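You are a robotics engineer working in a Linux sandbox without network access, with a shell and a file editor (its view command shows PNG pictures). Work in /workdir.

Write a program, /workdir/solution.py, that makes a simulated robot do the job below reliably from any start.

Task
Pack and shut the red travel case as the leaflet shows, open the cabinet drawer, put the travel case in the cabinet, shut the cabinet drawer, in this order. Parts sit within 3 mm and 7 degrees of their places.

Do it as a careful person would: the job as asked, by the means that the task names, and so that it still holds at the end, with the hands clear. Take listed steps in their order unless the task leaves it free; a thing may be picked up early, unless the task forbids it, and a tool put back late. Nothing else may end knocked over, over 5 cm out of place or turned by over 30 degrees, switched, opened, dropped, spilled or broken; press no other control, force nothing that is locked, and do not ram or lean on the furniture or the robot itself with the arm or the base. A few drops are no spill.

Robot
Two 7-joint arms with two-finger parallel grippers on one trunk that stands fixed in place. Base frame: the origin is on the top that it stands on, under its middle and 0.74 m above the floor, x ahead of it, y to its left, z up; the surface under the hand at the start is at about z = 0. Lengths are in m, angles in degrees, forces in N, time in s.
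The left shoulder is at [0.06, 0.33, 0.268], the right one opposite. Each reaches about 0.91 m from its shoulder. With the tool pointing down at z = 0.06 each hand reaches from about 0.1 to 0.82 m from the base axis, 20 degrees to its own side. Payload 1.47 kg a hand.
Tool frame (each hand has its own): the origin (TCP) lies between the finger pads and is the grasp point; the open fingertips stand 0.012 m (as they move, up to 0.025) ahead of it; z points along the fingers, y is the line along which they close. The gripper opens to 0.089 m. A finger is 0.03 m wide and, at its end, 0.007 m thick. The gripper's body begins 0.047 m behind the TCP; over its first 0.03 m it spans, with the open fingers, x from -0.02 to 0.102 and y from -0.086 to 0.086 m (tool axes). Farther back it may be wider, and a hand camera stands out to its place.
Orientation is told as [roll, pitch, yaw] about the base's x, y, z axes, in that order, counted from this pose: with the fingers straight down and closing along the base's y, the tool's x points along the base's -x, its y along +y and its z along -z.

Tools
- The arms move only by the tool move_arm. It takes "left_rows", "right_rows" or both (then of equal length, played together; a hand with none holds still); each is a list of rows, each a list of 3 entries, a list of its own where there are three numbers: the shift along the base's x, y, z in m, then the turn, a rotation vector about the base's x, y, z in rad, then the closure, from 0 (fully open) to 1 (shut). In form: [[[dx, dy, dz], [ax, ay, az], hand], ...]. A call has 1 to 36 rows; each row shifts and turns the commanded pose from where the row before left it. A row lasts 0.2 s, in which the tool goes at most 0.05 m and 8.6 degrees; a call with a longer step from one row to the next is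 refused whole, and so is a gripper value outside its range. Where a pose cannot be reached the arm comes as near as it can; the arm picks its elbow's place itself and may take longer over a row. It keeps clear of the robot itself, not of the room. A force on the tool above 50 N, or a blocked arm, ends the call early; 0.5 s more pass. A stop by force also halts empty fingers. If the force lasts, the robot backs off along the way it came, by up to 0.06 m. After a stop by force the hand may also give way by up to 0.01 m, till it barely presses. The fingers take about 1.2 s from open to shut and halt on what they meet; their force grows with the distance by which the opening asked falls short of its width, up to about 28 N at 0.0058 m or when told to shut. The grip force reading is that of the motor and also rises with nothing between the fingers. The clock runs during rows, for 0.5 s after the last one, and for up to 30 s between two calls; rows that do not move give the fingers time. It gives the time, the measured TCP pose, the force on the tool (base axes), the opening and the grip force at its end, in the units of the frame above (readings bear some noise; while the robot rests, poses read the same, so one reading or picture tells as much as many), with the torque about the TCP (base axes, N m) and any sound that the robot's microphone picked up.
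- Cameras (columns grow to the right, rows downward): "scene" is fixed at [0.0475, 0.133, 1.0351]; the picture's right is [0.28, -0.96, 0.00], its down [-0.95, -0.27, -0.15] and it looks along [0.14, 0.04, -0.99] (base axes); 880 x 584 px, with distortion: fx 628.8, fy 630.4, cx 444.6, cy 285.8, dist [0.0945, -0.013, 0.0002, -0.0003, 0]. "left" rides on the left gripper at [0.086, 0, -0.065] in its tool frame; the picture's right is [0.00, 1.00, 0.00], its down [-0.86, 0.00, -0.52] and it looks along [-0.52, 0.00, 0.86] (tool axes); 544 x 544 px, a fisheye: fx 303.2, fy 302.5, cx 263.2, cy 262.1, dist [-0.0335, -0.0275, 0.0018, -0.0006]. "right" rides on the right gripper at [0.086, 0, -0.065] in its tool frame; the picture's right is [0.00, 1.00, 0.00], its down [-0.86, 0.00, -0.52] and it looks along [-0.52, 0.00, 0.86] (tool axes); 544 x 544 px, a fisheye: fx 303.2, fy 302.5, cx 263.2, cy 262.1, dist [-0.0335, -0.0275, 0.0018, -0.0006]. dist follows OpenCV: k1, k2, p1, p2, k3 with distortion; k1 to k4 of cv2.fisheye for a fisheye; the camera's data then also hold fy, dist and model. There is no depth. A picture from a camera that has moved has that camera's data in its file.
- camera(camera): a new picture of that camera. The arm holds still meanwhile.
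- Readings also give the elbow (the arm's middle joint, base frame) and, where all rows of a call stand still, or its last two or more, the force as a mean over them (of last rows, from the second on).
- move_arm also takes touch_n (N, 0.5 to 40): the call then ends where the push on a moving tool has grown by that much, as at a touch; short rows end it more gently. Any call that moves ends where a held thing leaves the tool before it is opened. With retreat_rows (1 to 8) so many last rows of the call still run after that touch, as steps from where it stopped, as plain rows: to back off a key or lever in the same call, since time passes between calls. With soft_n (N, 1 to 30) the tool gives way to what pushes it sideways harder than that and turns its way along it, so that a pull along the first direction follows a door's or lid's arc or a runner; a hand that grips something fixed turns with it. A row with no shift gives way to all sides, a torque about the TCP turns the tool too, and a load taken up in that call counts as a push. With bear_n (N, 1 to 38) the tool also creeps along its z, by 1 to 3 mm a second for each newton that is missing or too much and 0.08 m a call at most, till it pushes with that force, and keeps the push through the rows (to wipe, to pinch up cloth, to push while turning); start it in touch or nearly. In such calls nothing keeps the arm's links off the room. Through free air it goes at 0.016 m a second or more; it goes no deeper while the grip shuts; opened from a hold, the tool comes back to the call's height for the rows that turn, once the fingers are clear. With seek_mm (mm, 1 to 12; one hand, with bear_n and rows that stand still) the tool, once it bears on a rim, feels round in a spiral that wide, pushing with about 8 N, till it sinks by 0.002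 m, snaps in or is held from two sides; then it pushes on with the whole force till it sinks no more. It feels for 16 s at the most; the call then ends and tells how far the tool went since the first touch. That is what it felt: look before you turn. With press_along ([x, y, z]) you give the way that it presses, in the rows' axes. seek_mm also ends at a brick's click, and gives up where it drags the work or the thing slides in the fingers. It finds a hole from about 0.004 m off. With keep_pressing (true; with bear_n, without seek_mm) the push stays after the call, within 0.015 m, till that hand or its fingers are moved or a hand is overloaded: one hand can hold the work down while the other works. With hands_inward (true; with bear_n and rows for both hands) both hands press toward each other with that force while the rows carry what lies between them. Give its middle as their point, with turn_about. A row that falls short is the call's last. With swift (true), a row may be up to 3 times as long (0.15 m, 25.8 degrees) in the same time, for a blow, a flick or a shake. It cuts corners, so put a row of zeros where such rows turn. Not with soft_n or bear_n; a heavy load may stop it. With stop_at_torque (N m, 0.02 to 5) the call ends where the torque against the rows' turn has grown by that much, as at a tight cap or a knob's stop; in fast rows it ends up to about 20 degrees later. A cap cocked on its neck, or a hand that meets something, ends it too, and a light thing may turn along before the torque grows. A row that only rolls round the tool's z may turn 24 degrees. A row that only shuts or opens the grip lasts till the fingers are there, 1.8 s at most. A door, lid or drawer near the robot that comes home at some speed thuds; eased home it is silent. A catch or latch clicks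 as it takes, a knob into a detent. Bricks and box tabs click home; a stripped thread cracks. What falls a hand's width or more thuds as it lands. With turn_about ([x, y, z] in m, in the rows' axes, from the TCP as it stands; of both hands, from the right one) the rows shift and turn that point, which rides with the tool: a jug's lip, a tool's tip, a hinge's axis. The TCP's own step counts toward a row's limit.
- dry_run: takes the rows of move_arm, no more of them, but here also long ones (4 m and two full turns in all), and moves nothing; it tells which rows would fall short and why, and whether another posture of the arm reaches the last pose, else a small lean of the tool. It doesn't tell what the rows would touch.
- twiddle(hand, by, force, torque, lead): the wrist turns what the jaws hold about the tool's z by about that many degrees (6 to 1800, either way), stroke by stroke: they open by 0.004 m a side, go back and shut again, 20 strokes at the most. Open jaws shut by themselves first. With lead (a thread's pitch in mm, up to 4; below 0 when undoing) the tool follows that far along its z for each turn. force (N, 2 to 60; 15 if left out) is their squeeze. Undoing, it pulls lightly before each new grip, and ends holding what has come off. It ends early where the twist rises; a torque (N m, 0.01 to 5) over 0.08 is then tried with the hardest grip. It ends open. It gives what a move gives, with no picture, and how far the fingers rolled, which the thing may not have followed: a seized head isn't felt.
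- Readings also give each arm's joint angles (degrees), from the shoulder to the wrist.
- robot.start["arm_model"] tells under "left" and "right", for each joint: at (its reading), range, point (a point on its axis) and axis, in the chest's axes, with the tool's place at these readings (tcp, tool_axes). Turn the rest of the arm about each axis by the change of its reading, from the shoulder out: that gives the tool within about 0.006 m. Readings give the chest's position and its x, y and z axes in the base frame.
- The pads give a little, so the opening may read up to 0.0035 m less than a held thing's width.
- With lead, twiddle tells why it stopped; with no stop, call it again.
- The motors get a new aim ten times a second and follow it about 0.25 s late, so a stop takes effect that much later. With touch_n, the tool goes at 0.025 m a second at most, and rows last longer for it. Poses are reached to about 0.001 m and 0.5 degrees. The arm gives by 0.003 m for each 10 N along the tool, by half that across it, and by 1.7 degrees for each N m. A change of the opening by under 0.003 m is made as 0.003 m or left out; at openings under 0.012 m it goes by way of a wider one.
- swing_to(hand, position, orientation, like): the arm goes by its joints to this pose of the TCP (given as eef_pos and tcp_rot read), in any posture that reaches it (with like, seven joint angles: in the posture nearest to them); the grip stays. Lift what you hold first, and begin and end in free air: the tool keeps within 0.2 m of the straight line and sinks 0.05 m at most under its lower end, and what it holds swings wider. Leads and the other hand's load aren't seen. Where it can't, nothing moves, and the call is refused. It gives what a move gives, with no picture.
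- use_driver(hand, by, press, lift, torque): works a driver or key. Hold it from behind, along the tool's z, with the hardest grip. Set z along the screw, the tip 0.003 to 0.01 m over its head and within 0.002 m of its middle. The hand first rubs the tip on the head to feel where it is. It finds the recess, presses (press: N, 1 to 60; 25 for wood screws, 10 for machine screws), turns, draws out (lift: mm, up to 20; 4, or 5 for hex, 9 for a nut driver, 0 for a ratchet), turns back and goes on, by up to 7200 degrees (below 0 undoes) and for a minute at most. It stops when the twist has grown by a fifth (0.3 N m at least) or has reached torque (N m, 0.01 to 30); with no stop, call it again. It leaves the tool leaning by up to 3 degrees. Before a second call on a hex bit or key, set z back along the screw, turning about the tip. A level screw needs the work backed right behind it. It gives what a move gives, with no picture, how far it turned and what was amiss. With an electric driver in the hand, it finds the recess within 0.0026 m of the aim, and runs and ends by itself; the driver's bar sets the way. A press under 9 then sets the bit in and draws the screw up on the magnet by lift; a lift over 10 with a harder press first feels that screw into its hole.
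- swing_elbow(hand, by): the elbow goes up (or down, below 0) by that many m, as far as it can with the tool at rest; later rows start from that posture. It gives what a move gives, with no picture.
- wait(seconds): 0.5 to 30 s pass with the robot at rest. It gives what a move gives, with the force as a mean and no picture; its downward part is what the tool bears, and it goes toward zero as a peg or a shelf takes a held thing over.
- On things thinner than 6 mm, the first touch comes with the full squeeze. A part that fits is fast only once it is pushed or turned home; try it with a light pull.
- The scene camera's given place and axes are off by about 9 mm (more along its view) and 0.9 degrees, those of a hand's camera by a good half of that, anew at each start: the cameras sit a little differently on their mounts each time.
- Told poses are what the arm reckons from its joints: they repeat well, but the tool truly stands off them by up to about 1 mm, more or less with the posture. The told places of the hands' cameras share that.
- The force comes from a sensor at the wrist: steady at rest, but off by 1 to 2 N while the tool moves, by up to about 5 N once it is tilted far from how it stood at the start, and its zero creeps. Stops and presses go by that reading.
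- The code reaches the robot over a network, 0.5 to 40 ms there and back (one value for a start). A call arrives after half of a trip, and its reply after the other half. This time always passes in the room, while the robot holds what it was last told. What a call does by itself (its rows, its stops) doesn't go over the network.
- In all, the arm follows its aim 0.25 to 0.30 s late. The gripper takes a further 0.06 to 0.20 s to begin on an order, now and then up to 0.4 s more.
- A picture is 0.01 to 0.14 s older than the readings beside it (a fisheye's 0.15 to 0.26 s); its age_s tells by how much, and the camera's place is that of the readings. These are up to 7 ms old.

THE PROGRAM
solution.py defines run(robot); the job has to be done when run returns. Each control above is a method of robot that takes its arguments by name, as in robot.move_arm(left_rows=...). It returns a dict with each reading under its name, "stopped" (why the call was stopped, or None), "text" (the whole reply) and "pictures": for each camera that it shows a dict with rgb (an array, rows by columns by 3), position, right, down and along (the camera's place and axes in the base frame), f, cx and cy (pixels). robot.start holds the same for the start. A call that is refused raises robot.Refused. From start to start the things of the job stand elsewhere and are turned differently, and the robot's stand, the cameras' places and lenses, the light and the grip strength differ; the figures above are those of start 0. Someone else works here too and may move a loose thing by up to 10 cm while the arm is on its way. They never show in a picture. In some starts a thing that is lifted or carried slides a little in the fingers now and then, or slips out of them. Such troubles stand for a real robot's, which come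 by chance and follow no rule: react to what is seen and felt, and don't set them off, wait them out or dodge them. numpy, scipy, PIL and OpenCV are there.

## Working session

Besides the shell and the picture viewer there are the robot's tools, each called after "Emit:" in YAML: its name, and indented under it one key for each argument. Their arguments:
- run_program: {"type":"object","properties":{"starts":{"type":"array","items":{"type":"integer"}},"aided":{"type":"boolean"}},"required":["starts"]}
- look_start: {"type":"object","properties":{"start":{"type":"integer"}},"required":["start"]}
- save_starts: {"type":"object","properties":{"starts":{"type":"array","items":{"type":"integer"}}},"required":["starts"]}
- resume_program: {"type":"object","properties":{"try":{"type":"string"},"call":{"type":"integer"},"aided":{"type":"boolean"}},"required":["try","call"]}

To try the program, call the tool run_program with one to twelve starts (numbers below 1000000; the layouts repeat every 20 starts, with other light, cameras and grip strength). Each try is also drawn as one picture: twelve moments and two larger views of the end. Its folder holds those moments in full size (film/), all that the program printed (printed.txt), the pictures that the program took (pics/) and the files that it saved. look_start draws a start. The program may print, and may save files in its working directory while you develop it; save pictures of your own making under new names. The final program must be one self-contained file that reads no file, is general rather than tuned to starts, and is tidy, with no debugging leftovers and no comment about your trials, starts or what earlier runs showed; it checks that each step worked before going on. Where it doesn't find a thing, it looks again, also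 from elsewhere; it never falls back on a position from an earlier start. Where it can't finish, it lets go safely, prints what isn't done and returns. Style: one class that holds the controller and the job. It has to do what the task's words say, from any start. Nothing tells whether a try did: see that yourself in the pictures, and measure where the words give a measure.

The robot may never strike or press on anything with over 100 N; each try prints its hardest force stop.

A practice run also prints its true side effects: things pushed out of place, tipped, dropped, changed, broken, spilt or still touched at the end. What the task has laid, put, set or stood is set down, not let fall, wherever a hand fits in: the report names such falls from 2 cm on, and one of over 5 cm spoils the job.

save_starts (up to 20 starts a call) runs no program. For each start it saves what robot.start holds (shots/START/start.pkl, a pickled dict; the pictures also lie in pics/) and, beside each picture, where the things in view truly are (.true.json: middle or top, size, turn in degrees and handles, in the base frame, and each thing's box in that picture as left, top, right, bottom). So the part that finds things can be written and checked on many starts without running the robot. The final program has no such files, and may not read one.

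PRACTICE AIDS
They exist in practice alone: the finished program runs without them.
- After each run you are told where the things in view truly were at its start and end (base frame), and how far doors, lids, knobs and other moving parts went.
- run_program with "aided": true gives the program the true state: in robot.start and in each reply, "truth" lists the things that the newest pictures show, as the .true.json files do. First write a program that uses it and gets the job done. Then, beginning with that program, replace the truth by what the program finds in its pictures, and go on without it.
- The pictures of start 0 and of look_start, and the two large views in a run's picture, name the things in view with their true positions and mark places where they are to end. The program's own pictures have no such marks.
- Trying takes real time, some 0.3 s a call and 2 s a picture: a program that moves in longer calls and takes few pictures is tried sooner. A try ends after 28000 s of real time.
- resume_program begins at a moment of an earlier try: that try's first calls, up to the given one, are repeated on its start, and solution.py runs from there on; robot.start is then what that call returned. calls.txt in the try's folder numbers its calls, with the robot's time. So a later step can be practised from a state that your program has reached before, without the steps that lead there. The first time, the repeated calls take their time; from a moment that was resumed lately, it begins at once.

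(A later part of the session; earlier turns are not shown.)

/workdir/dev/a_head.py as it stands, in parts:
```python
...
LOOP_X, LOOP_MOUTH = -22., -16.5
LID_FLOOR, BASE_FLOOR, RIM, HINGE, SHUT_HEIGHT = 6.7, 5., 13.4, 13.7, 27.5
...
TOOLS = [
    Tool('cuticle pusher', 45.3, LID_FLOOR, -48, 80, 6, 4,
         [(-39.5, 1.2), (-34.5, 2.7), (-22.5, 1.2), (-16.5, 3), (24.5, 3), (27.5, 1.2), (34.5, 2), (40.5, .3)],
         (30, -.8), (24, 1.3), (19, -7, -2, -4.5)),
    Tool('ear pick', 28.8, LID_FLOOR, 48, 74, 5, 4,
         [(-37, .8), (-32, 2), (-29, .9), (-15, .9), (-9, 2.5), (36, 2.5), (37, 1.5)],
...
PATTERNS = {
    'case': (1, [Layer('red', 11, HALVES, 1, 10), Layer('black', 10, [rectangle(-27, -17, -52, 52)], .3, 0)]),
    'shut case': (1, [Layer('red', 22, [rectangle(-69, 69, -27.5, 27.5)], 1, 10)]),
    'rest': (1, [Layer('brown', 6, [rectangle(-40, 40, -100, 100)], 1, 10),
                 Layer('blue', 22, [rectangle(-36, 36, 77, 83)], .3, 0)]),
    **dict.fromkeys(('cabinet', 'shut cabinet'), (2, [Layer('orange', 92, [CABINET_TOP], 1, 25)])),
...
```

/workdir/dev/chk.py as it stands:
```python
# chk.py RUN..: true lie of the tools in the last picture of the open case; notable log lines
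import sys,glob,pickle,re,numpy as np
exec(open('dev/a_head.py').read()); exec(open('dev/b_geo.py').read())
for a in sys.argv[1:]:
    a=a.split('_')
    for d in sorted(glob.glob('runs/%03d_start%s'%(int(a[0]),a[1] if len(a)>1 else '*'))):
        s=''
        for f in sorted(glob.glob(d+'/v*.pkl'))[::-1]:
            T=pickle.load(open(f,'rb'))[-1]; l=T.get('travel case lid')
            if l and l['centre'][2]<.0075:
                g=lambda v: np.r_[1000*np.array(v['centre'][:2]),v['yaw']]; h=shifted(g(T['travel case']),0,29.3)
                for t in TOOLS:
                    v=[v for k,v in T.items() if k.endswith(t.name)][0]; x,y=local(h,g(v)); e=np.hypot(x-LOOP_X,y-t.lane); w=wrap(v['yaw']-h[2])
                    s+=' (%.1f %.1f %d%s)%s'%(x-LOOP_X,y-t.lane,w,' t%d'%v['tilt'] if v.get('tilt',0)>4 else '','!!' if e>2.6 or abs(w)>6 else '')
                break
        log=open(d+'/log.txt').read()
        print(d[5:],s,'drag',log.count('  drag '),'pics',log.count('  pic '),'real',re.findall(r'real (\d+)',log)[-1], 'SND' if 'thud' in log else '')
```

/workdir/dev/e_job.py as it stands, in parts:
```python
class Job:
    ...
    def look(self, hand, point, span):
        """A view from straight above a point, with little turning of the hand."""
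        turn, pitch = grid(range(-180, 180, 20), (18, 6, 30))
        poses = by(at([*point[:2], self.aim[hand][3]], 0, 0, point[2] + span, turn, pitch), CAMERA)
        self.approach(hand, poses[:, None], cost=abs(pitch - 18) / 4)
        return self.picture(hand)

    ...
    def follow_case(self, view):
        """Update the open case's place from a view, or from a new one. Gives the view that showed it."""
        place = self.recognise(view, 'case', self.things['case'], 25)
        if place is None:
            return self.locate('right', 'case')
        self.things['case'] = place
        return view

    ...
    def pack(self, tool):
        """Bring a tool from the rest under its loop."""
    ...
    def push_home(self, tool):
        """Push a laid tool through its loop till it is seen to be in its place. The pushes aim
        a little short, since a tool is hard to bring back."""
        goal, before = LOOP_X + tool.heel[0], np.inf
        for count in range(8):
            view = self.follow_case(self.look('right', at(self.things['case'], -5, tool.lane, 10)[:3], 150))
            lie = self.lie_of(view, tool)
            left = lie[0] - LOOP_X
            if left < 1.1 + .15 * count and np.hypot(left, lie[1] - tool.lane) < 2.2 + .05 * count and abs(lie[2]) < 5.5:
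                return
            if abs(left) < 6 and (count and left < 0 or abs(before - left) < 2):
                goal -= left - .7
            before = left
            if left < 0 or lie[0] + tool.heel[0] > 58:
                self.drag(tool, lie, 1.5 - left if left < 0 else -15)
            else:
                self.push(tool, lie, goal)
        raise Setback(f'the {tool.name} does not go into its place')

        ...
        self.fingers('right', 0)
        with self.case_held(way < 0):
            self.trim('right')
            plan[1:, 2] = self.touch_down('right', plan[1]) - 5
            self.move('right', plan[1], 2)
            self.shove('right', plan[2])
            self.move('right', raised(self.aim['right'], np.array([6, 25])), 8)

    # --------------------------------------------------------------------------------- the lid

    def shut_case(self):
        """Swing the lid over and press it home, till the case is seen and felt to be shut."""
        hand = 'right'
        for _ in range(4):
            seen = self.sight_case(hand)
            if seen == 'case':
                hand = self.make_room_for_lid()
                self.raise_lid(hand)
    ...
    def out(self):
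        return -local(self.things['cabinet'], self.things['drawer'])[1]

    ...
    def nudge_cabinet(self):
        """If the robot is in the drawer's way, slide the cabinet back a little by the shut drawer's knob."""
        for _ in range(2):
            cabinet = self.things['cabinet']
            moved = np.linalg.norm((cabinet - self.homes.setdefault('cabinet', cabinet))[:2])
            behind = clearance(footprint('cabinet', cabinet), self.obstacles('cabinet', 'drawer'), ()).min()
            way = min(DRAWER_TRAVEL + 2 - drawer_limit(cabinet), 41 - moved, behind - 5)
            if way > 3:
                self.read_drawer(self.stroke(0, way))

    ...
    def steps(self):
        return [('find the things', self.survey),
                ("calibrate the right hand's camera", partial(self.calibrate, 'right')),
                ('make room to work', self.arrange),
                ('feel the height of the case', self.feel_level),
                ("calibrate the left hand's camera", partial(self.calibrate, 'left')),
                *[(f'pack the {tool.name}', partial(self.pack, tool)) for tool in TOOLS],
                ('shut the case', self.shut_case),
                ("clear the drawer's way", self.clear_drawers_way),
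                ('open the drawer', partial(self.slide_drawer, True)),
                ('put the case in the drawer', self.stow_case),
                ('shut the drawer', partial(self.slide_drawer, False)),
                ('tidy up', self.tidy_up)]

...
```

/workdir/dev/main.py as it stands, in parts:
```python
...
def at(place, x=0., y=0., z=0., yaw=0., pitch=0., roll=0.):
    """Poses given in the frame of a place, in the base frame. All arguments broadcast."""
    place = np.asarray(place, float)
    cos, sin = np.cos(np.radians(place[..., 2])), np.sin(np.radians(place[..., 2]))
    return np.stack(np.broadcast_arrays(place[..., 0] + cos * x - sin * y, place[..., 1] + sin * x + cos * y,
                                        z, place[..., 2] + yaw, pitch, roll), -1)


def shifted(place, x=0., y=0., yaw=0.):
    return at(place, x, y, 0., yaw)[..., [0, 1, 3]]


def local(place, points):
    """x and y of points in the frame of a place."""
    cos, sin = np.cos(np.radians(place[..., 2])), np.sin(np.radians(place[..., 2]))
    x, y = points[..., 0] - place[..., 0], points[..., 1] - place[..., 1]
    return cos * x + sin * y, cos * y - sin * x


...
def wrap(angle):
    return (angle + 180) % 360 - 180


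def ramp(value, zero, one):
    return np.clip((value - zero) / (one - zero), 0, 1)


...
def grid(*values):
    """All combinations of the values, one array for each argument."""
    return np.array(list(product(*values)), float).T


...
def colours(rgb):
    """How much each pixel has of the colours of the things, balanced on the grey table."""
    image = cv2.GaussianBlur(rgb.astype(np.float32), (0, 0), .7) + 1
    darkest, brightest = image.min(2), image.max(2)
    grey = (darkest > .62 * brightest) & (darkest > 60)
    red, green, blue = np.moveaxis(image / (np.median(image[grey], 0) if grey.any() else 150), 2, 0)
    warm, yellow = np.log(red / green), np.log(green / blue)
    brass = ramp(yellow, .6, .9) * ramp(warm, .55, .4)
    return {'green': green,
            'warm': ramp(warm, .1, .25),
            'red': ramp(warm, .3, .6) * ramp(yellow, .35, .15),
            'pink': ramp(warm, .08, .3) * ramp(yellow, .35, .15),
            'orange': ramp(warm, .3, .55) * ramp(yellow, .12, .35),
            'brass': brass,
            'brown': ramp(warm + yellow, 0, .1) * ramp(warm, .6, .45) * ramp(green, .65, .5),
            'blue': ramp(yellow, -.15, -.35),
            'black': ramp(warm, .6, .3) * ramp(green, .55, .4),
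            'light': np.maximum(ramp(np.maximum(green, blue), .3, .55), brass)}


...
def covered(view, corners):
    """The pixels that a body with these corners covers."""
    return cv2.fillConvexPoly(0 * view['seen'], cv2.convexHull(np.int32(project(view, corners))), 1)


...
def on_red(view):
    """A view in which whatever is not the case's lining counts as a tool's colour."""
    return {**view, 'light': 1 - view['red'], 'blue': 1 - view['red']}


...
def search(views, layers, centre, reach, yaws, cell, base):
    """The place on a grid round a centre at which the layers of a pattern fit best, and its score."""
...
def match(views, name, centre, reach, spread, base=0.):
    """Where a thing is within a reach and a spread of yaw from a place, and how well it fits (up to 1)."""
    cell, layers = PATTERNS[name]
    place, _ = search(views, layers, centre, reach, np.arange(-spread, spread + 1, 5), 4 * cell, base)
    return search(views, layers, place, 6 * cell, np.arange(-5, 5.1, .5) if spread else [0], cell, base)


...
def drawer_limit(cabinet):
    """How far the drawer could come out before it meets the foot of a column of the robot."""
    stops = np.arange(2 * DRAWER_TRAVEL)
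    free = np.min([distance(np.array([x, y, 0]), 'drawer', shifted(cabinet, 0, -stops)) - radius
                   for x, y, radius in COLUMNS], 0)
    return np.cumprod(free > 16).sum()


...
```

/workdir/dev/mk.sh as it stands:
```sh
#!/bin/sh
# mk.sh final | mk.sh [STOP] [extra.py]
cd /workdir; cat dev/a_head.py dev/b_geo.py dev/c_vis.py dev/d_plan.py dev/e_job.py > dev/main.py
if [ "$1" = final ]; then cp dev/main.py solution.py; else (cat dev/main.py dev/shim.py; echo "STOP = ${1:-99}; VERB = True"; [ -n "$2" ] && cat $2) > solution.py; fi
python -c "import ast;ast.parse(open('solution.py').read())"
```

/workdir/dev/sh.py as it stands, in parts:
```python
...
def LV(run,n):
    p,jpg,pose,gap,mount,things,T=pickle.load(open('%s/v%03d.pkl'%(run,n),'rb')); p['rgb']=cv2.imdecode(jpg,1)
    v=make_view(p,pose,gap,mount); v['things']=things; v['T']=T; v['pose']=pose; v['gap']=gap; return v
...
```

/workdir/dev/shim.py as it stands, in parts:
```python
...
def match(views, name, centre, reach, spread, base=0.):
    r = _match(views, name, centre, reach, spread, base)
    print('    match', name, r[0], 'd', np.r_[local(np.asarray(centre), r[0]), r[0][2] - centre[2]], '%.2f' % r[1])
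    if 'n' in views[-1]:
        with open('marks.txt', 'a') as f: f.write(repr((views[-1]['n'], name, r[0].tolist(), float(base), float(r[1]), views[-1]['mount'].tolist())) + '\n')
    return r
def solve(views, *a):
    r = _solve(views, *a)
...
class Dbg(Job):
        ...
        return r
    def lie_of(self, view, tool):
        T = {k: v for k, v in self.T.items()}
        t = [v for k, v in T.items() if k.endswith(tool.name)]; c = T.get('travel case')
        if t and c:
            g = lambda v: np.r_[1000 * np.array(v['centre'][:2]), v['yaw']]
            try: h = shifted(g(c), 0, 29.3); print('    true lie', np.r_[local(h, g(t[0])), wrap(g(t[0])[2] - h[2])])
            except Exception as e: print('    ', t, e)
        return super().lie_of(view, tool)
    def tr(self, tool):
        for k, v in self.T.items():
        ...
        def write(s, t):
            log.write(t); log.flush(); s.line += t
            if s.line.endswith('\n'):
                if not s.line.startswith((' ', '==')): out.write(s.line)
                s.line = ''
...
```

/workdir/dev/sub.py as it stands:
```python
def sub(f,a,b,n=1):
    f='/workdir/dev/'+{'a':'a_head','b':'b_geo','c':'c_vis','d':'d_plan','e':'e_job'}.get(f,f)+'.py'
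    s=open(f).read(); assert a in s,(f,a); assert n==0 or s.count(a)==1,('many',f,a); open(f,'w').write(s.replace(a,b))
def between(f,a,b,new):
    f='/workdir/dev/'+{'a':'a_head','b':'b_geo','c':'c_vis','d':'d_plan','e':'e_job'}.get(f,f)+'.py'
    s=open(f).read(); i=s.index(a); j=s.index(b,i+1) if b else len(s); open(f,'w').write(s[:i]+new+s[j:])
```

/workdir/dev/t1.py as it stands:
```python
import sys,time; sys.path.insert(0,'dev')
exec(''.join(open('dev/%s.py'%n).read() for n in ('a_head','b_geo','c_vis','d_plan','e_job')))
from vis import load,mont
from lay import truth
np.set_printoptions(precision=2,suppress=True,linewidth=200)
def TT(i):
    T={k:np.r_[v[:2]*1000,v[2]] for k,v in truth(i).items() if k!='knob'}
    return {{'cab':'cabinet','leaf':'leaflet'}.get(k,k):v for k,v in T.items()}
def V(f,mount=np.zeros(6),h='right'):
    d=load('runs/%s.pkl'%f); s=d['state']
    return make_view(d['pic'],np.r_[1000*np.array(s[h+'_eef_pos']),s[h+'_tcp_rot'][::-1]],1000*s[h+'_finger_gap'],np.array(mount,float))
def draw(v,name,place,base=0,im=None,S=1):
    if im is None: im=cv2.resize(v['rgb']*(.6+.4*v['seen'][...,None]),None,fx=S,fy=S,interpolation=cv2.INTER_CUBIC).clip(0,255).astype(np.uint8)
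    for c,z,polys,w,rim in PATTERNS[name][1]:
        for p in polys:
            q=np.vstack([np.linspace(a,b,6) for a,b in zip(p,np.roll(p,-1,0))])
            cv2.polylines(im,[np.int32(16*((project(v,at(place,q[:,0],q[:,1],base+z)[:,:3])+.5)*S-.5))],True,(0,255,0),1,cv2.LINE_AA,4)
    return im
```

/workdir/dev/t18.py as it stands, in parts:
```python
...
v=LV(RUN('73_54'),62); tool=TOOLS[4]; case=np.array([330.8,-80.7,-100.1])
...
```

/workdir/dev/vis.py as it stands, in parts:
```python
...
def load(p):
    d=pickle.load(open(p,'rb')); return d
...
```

View /workdir/v/a.png

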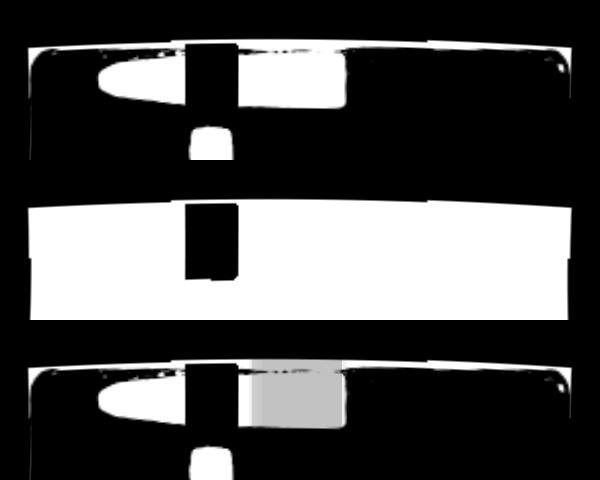

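```bash
cd /workdir && cat > dev/t19.py <<'EOF'
# variants of lie_of on all saved lane pictures
exec(open('/workdir/dev/sh.py').read().split("if __name__")[0])
import re
from multiprocessing import Pool
cv2.setNumThreads(1)
items=[]
for a in sys.argv[1:]:
  for d in sorted(glob.glob('runs/%03d_start*'%int(a))):
    for l in open(d+'/log.txt'):
        m=re.match(r'  pic (\d+)',l)
        if m: n=int(m[1])
        m=re.match(r'    fit case \(array\(\[(.*)\]\)',l)
        if m: case=np.array(eval(m[1]))
        if 'true lie' in l: t=np.array(l.split('[')[1].strip(' ]\n').split(),float)
        m=re.match(r'  lie_of (.*) \[(.*)\]',l)
        if m: items.append([d,n,m[1],case,t])
fin={(d,n):tr for d,name,n,se,tr in pickle.load(open('/tmp/lies.pkl','rb'))}
def m2(views,layers,cell,centre,reach,spread,base,again):
    place,_=search(views,layers,centre,reach,np.arange(-spread,spread+1,5),4*cell,base)
    for _ in range(again): place,s=search(views,layers,place,6*cell,np.arange(-5,5.1,.5),cell,base)
    return place,s
def job(it):
    d,n,name,case,t=it; tool=[t_ for t_ in TOOLS if t_.name==name][0]; v=LV(d,n)
    if (d,n) in fin: t=fin[d,n]+[LOOP_X,tool.lane,0]
    lining = at(case, *grid(np.linspace(-66, 66, 5), np.sign(tool.lane) * np.array([4, 53.5]), [RIM]))
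    loop = at(case, *grid((-27.5, -16), (tool.lane - 9, tool.lane + 9), (tool.floor, tool.floor + tool.height + 2)))
    keep=covered(v, lining[:, :3]) * (1 - covered(v, loop[:, :3]))
    cell,layers=PATTERNS[name]; out=[]
    im=cv2.GaussianBlur(v['rgb'].astype(np.float32),(0,0),.7)+1; grey=(im.min(2)>.62*im.max(2))&(im.min(2)>60); b=(im/np.median(im[grey],0))[...,1:].max(2)
    for var,(col,val,again) in enumerate([(layers[0].colour,1-v['red'],1),(layers[0].colour,1-v['red'],2),('blue',1-v['red'],2),('blue',(1-v['red'])*ramp(b,.15,.3),2),(layers[0].colour,(1-v['red'])*ramp(b,.15,.3),2),(layers[0].colour,(1-v['red'])*ramp(b,.25,.45),2)]):
        view={**v,'light':val,'blue':val,'seen':v['seen']*keep}
        p,s=m2([view],[layers[0]._replace(colour=col)],cell,shifted(case,0,tool.lane),(34,5),10,tool.floor,again)
        out.append(np.r_[t-np.r_[local(case,p),wrap(p[2]-case[2])],s])
    return name,(d,n) in fin,np.array(out),d,n
with Pool(os.cpu_count()) as P: R=P.map(job,items)
for tool in TOOLS:
    for f in (True,False):
        E=np.array([r[2] for r in R if r[0]==tool.name and r[1]==f]); print(tool.name,f,len(E))
        for k in range(E.shape[1]): print('   ',k,'mean',E[:,k,:3].mean(0),'sd',E[:,k,:3].std(0),'max',abs(E[:,k,:3]-E[:,k,:3].mean(0)).max(0),'score',np.percentile(E[:,k,3],[0,50]))
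EOF
nproc; time python dev/t19.py 67 73
```

```text
2
cuticle pusher True 20
    0 mean [ 0.11 -0.41  0.04] sd [0.29 0.21 0.27] max [0.68 0.41 0.54] score [0.5  0.57]
    1 mean [ 0.09 -0.41  0.04] sd [0.27 0.21 0.27] max [0.66 0.41 0.54] score [0.5  0.58]
    2 mean [ 0.09 -0.41  0.04] sd [0.27 0.21 0.27] max [0.66 0.41 0.54] score [0.5  0.58]
    3 mean [ 0.07 -0.4   0.04] sd [0.27 0.21 0.27] max [0.64 0.41 0.54] score [0.54 0.58]
    4 mean [ 0.07 -0.4   0.04] sd [0.27 0.21 0.27] max [0.64 0.41 0.54] score [0.54 0.58]
    5 mean [-0.11 -0.36 -0.01] sd [0.2  0.2  0.27] max [0.46 0.37 0.49] score [0.57 0.6 ]
cuticle pusher False 35
    0 mean [ 0.38 -0.26 -0.1 ] sd [0.65 0.51 0.41] max [1.49 0.99 1.1 ] score [0.54 0.67]
    1 mean [ 0.38 -0.26 -0.1 ] sd [0.65 0.51 0.41] max [1.49 0.99 1.1 ] score [0.54 0.67]
    2 mean [ 0.38 -0.26 -0.1 ] sd [0.65 0.51 0.41] max [1.49 0.99 1.1 ] score [0.54 0.67]
    3 mean [ 0.36 -0.27 -0.1 ] sd [0.64 0.51 0.41] max [1.5 1.  1.1] score [0.55 0.67]
    4 mean [ 0.36 -0.27 -0.1 ] sd [0.64 0.51 0.41] max [1.5 1.  1.1] score [0.55 0.67]
    5 mean [ 0.26 -0.23 -0.16] sd [0.57 0.49 0.41] max [1.6  0.96 1.16] score [0.58 0.68]
ear pick True 20
    0 mean [ 0.4  -0.56  0.05] sd [0.19 0.19 0.29] max [0.4  0.33 0.73] score [0.5  0.56]
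    1 mean [ 0.42 -0.56  0.05] sd [0.21 0.19 0.29] max [0.46 0.33 0.73] score [0.5  0.57]
    2 mean [ 0.42 -0.56  0.05] sd [0.21 0.19 0.29] max [0.46 0.33 0.73] score [0.5  0.57]
    3 mean [ 0.22 -0.47  0.13] sd [0.21 0.21 0.22] max [0.45 0.51 0.52] score [0.58 0.6 ]
    4 mean [ 0.22 -0.47  0.13] sd [0.21 0.21 0.22] max [0.45 0.51 0.52] score [0.58 0.6 ]
    5 mean [ 0.04 -0.45  0.13] sd [0.2  0.24 0.22] max [0.44 0.52 0.52] score [0.46 0.51]
ear pick False 41
    0 mean [ 0.66 -0.47 -0.04] sd [0.55 0.45 0.47] max [1.26 0.97 1.04] score [0.53 0.61]
    1 mean [ 0.67 -0.47 -0.04] sd [0.55 0.45 0.47] max [1.27 0.97 1.04] score [0.53 0.61]
    2 mean [ 0.67 -0.47 -0.04] sd [0.55 0.45 0.47] max [1.27 0.97 1.04] score [0.53 0.61]
    3 mean [ 0.55 -0.42 -0.07] sd [0.55 0.4  0.38] max [1.15 0.92 0.93] score [0.58 0.67]
    4 mean [ 0.55 -0.42 -0.07] sd [0.55 0.4  0.38] max [1.15 0.92 0.93] score [0.58 0.67]
    5 mean [ 0.36 -0.39 -0.01] sd [0.53 0.4  0.45] max [1.36 0.91 1.01] score [0.47 0.55]
nail file True 20
    0 mean [ 0.02 -0.37 -0.06] sd [0.19 0.28 0.24] max [0.43 0.57 0.52] score [0.57 0.63]
    1 mean [ 0.04 -0.37 -0.06] sd [0.19 0.28 0.24] max [0.41 0.57 0.52] score [0.58 0.63]
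    2 mean [ 0.04 -0.37 -0.06] sd [0.19 0.28 0.24] max [0.41 0.57 0.52] score [0.58 0.63]
    3 mean [ 0.04 -0.37 -0.06] sd [0.19 0.28 0.24] max [0.41 0.57 0.52] score [0.58 0.64]
    4 mean [ 0.04 -0.37 -0.06] sd [0.19 0.28 0.24] max [0.41 0.57 0.52] score [0.58 0.64]
    5 mean [ 0.06 -0.39 -0.01] sd [0.2  0.27 0.24] max [0.41 0.56 0.47] score [0.6  0.66]
nail file False 40
    0 mean [-0.45 -0.51 -0.12] sd [1.51 0.45 0.47] max [6.52 1.01 0.88] score [0.57 0.66]
    1 mean [-0.38 -0.51 -0.12] sd [1.42 0.44 0.47] max [6.59 1.01 0.88] score [0.57 0.67]
    2 mean [-0.38 -0.51 -0.12] sd [1.42 0.44 0.47] max [6.59 1.01 0.88] score [0.57 0.67]
    3 mean [-0.38 -0.51 -0.12] sd [1.42 0.44 0.47] max [6.59 1.01 0.88] score [0.57 0.67]
    4 mean [-0.38 -0.51 -0.12] sd [1.42 0.44 0.47] max [6.59 1.01 0.88] score [0.57 0.67]
    5 mean [-0.48 -0.51 -0.12] sd [1.5  0.45 0.47] max [6.49 1.01 0.88] score [0.59 0.68]
fingernail clipper True 20
    0 mean [ 0.17 -0.76  0.06] sd [0.23 0.3  0.35] max [0.51 0.77 0.73] score [0.49 0.58]
    1 mean [ 0.17 -0.76  0.06] sd [0.23 0.3  0.35] max [0.51 0.77 0.73] score [0.5  0.58]
    2 mean [ 0.17 -0.76  0.06] sd [0.23 0.3  0.35] max [0.51 0.77 0.73] score [0.5  0.58]
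    3 mean [ 0.15 -0.68  0.16] sd [0.24 0.23 0.33] max [0.49 0.69 0.81] score [0.56 0.6 ]
    4 mean [ 0.15 -0.68  0.16] sd [0.24 0.23 0.33] max [0.49 0.69 0.81] score [0.56 0.6 ]
    5 mean [ 0.13 -0.6   0.11] sd [0.23 0.22 0.33] max [0.47 0.61 0.76] score [0.59 0.61]
fingernail clipper False 44
    0 mean [ 0.06 -0.56  0.09] sd [0.45 0.42 0.42] max [1.34 0.96 1.09] score [0.54 0.62]
    1 mean [ 0.06 -0.56  0.09] sd [0.45 0.42 0.42] max [1.34 0.96 1.09] score [0.54 0.62]
    2 mean [ 0.06 -0.56  0.09] sd [0.45 0.42 0.42] max [1.34 0.96 1.09] score [0.54 0.62]
    3 mean [ 0.07 -0.51  0.14] sd [0.45 0.42 0.4 ] max [1.33 0.91 1.14] score [0.56 0.62]
    4 mean [ 0.07 -0.51  0.14] sd [0.45 0.42 0.4 ] max [1.33 0.91 1.14] score [0.56 0.62]
    5 mean [ 0.09 -0.41  0.09] sd [0.46 0.41 0.42] max [1.31 0.89 1.09] score [0.59 0.63]
toenail clipper True 20
    0 mean [ 0.13 -0.8  -0.32] sd [0.45 0.29 0.63] max [1.73 0.89 1.32] score [0.38 0.53]
    1 mean [ 0.05 -0.78 -0.32] sd [0.21 0.29 0.63] max [0.56 0.88 1.32] score [0.43 0.53]
    2 mean [ 0.05 -0.8  -0.29] sd [0.21 0.29 0.61] max [0.56 0.89 1.29] score [0.47 0.54]
    3 mean [ 0.01 -0.8   0.11] sd [0.21 0.24 0.31] max [0.58 0.51 0.89] score [0.56 0.63]
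    4 mean [ 0.01 -0.8   0.11] sd [0.21 0.24 0.31] max [0.58 0.51 0.89] score [0.56 0.63]
    5 mean [ 0.01 -0.8   0.11] sd [0.21 0.25 0.31] max [0.58 0.51 0.89] score [0.62 0.64]
toenail clipper False 45
    0 mean [-0.   -0.69 -0.47] sd [0.44 0.75 0.78] max [1.1  4.29 1.53] score [0.34 0.58]
    1 mean [-0.02 -0.69 -0.47] sd [0.43 0.74 0.78] max [1.12 4.29 1.53] score [0.41 0.59]
    2 mean [-0.01 -0.69 -0.44] sd [0.43 0.74 0.77] max [1.11 4.29 1.56] score [0.47 0.61]
    3 mean [-0.03 -0.79 -0.13] sd [0.46 0.37 0.61] max [1.17 0.91 1.13] score [0.56 0.65]
    4 mean [-0.03 -0.79 -0.13] sd [0.46 0.37 0.61] max [1.17 0.91 1.13] score [0.54 0.65]
    5 mean [ 0.02 -0.84 -0.02] sd [0.48 0.37 0.57] max [1.22 0.94 1.02] score [0.62 0.65]
tweezers True 20
    0 mean [ 0.1  -0.67 -0.13] sd [0.34 0.39 0.35] max [0.7  0.73 0.87] score [0.64 0.66]
    1 mean [ 0.08 -0.67 -0.13] sd [0.33 0.39 0.35] max [0.72 0.73 0.87] score [0.65 0.66]
    2 mean [ 0.08 -0.67 -0.13] sd [0.33 0.39 0.35] max [0.72 0.73 0.87] score [0.65 0.66]
    3 mean [ 0.08 -0.67 -0.13] sd [0.33 0.39 0.35] max [0.72 0.73 0.87] score [0.65 0.66]
    4 mean [ 0.08 -0.67 -0.13] sd [0.33 0.39 0.35] max [0.72 0.73 0.87] score [0.65 0.66]
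    5 mean [ 0.06 -0.67 -0.08] sd [0.43 0.39 0.41] max [1.14 0.73 1.08] score [0.61 0.65]
tweezers False 61
    0 mean [ 0.02 -0.68 -0.07] sd [0.81 0.49 0.4 ] max [2.22 1.12 1.07] score [0.64 0.69]
    1 mean [-0.02 -0.68 -0.07] sd [0.79 0.49 0.4 ] max [2.18 1.12 1.07] score [0.65 0.69]
    2 mean [-0.02 -0.68 -0.07] sd [0.79 0.49 0.4 ] max [2.18 1.12 1.07] score [0.65 0.69]
    3 mean [ 0.01 -0.68 -0.07] sd [0.77 0.49 0.4 ] max [2.21 1.12 1.07] score [0.65 0.69]
    4 mean [ 0.01 -0.68 -0.07] sd [0.77 0.49 0.4 ] max [2.21 1.12 1.07] score [0.65 0.69]
    5 mean [ 0.04 -0.67 -0.06] sd [0.81 0.49 0.42] max [2.24 1.13 1.06] score [0.61 0.68]
real	4m4.007s
user	7m57.329s
sys	0m3.441s
```

```bash
cd /workdir && python - <<'EOF'
exec(open('dev/sub.py').read())
sub('c',"""            'light': np.maximum(ramp(np.maximum(green, blue), .3, .55), brass)}""","""            'lit': ramp(np.maximum(green, blue), .15, .3),
            'light': np.maximum(ramp(np.maximum(green, blue), .3, .55), brass)}""")
sub('c','''    """A view in which whatever is not the case's lining counts as a tool's colour."""
    return {**view, 'light': 1 - view['red'], 'blue': 1 - view['red']}''','''    """A view in which whatever is neither the case's lining nor dark counts as a tool's colour."""
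    return {**view, **dict.fromkeys(('light', 'blue'), view['lit'] * (1 - view['red']))}''')
sub('c','''    return search(views, layers, place, 6 * cell, np.arange(-5, 5.1, .5) if spread else [0], cell, base)
''','''    for _ in range(2):
        rough = place
        place, score = search(views, layers, rough, 6 * cell, np.arange(-5, 5.1, .5) if spread else [0], cell, base)
        if abs(np.array(local(rough, place))).max() < 5.5 * cell:
            break
    return place, score
''')
EOF
python - <<'EOF'
exec(open('/workdir/dev/t1.py').read())
for i in range(20):
    T=TT(i); print(i,' '.join('%s %s'%(k[:4],np.int32(v.round())) for k,v in T.items()), 'limit',drawer_limit(T['cabinet']))
EOF
```

```text
0 case [149 109 154] rest [ 186  -75 -118] cabi [ 394  429 -108] leaf [570  30 -88] limit 183
1 case [346 -37 -35] rest [ 282 -227  -59] cabi [356 257 -81] leaf [ 589 -240  -81] limit 114
2 case [266  45  86] rest [ 312 -219  -81] cabi [ 396  309 -115] leaf [ 611 -136  -90] limit 147
3 case [311  46   7] rest [ 355 -171 -121] cabi [499 383 -84] leaf [603 -66 -94] limit 247
4 case [216 115 -26] rest [ 298 -104 -111] cabi [ 463  321 -120] leaf [ 553 -102  -82] limit 237
5 case [354 -41   7] rest [ 349 -208  -91] cabi [454 260 -93] limit 212
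6 case [408 -41  -4] rest [ 358 -297  -81] cabi [ 391  230 -124] leaf [ 628 -228  -96] limit 164
7 case [222 -43  84] rest [ 161 -184  -89] cabi [358 287 -72] leaf [ 542 -181  -81] limit 105
8 case [332 -20 -74] rest [ 282 -195  -83] cabi [ 429  356 -102] leaf [534 -71 -81] limit 189
9 case [ 325 -169   95] rest [ 147 -192  -90] cabi [401 209 -84] leaf [ 542 -197  -87] limit 168
10 case [411 -55   6] rest [ 396 -186  -95] cabi [407 232 -90] limit 180
11 case [340 -40 -41] rest [ 229 -227  -96] cabi [411 256 -73] leaf [ 581 -174  -79] limit 168
12 case [ 420 -114 -122] rest [ 356 -292  -82] cabi [ 452  225 -119] leaf [ 609 -163  -92] limit 227
13 case [217  13   0] rest [ 408 -215  -95] cabi [416 288 -80] leaf [ 643 -111  -95] limit 177
14 case [417 -95 136] rest [ 438 -289 -126] cabi [439 273 -94] limit 189
15 case [ 267  -32 -152] rest [ 192 -194  -72] cabi [439 287 -65] leaf [ 572 -166  -96] limit 270
16 case [322   6 -14] rest [ 224 -223  -58] cabi [346 285 -71] leaf [ 583 -108  -88] limit 91
17 case [222 -74  -1] rest [ 301 -243 -124] cabi [454  82 -90] leaf [ 673 -199  -86] limit 270
18 case [146 -53 146] rest [ 166 -196  -88] cabi [358 199 -97] leaf [ 534 -217  -97] limit 145
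19 case [281 -92 -21] rest [ 261 -260  -86] cabi [465 197 -93] leaf [ 540 -189  -78] limit 245
```

```bash
cd /workdir && python - <<'EOF'
exec(open('dev/sub.py').read())
sub('e','''    def lie_of(self, view, tool):
        """The place of a tool in or near its lane, in the case's frame."""
        case = self.things['case']
''','''    def lie_of(self, tool):
        """Look where a tool lies in or near its lane, in the case's frame."""
        view = self.follow_case(self.look('right', at(self.things['case'], -5, tool.lane, 10)[:3], 150))
        case = self.things['case']
''')
sub('e','''            view = self.follow_case(self.look('right', at(self.things['case'], -5, tool.lane, 10)[:3], 150))
            lie = self.lie_of(view, tool)
''','''            lie = self.lie_of(tool)
''')
sub('e','''    # --------------------------------------------------------------------------------- the lid
''','''    def check_packing(self):
        """Look at each tool once more, and see to any that has shifted since it was packed."""
        for tool in TOOLS:
            x, y, yaw = self.lie_of(tool) if tool.name in self.laid else np.full(3, np.inf)
            if np.hypot(x - LOOP_X, y - tool.lane) > 2.7 or abs(yaw) > 6.5:
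                self.pack(tool)

    # --------------------------------------------------------------------------------- the lid
''')
sub('e','''                ('shut the case', self.shut_case),
''','''                ('check the packing', self.check_packing),
                ('shut the case', self.shut_case),
''')
s=open('dev/shim.py').read()
s=s.replace('''    def lie_of(self, view, tool):
        T =''','''    def lie_of(self, tool):
        r = super().lie_of(tool)
        T =''').replace("        return super().lie_of(view, tool)\n","        return r\n")
open('dev/shim.py','w').write(s)
EOF
dev/mk.sh; ls dev/extra.py
```

```text
ls: cannot access 'dev/extra.py': No such file or directory
```

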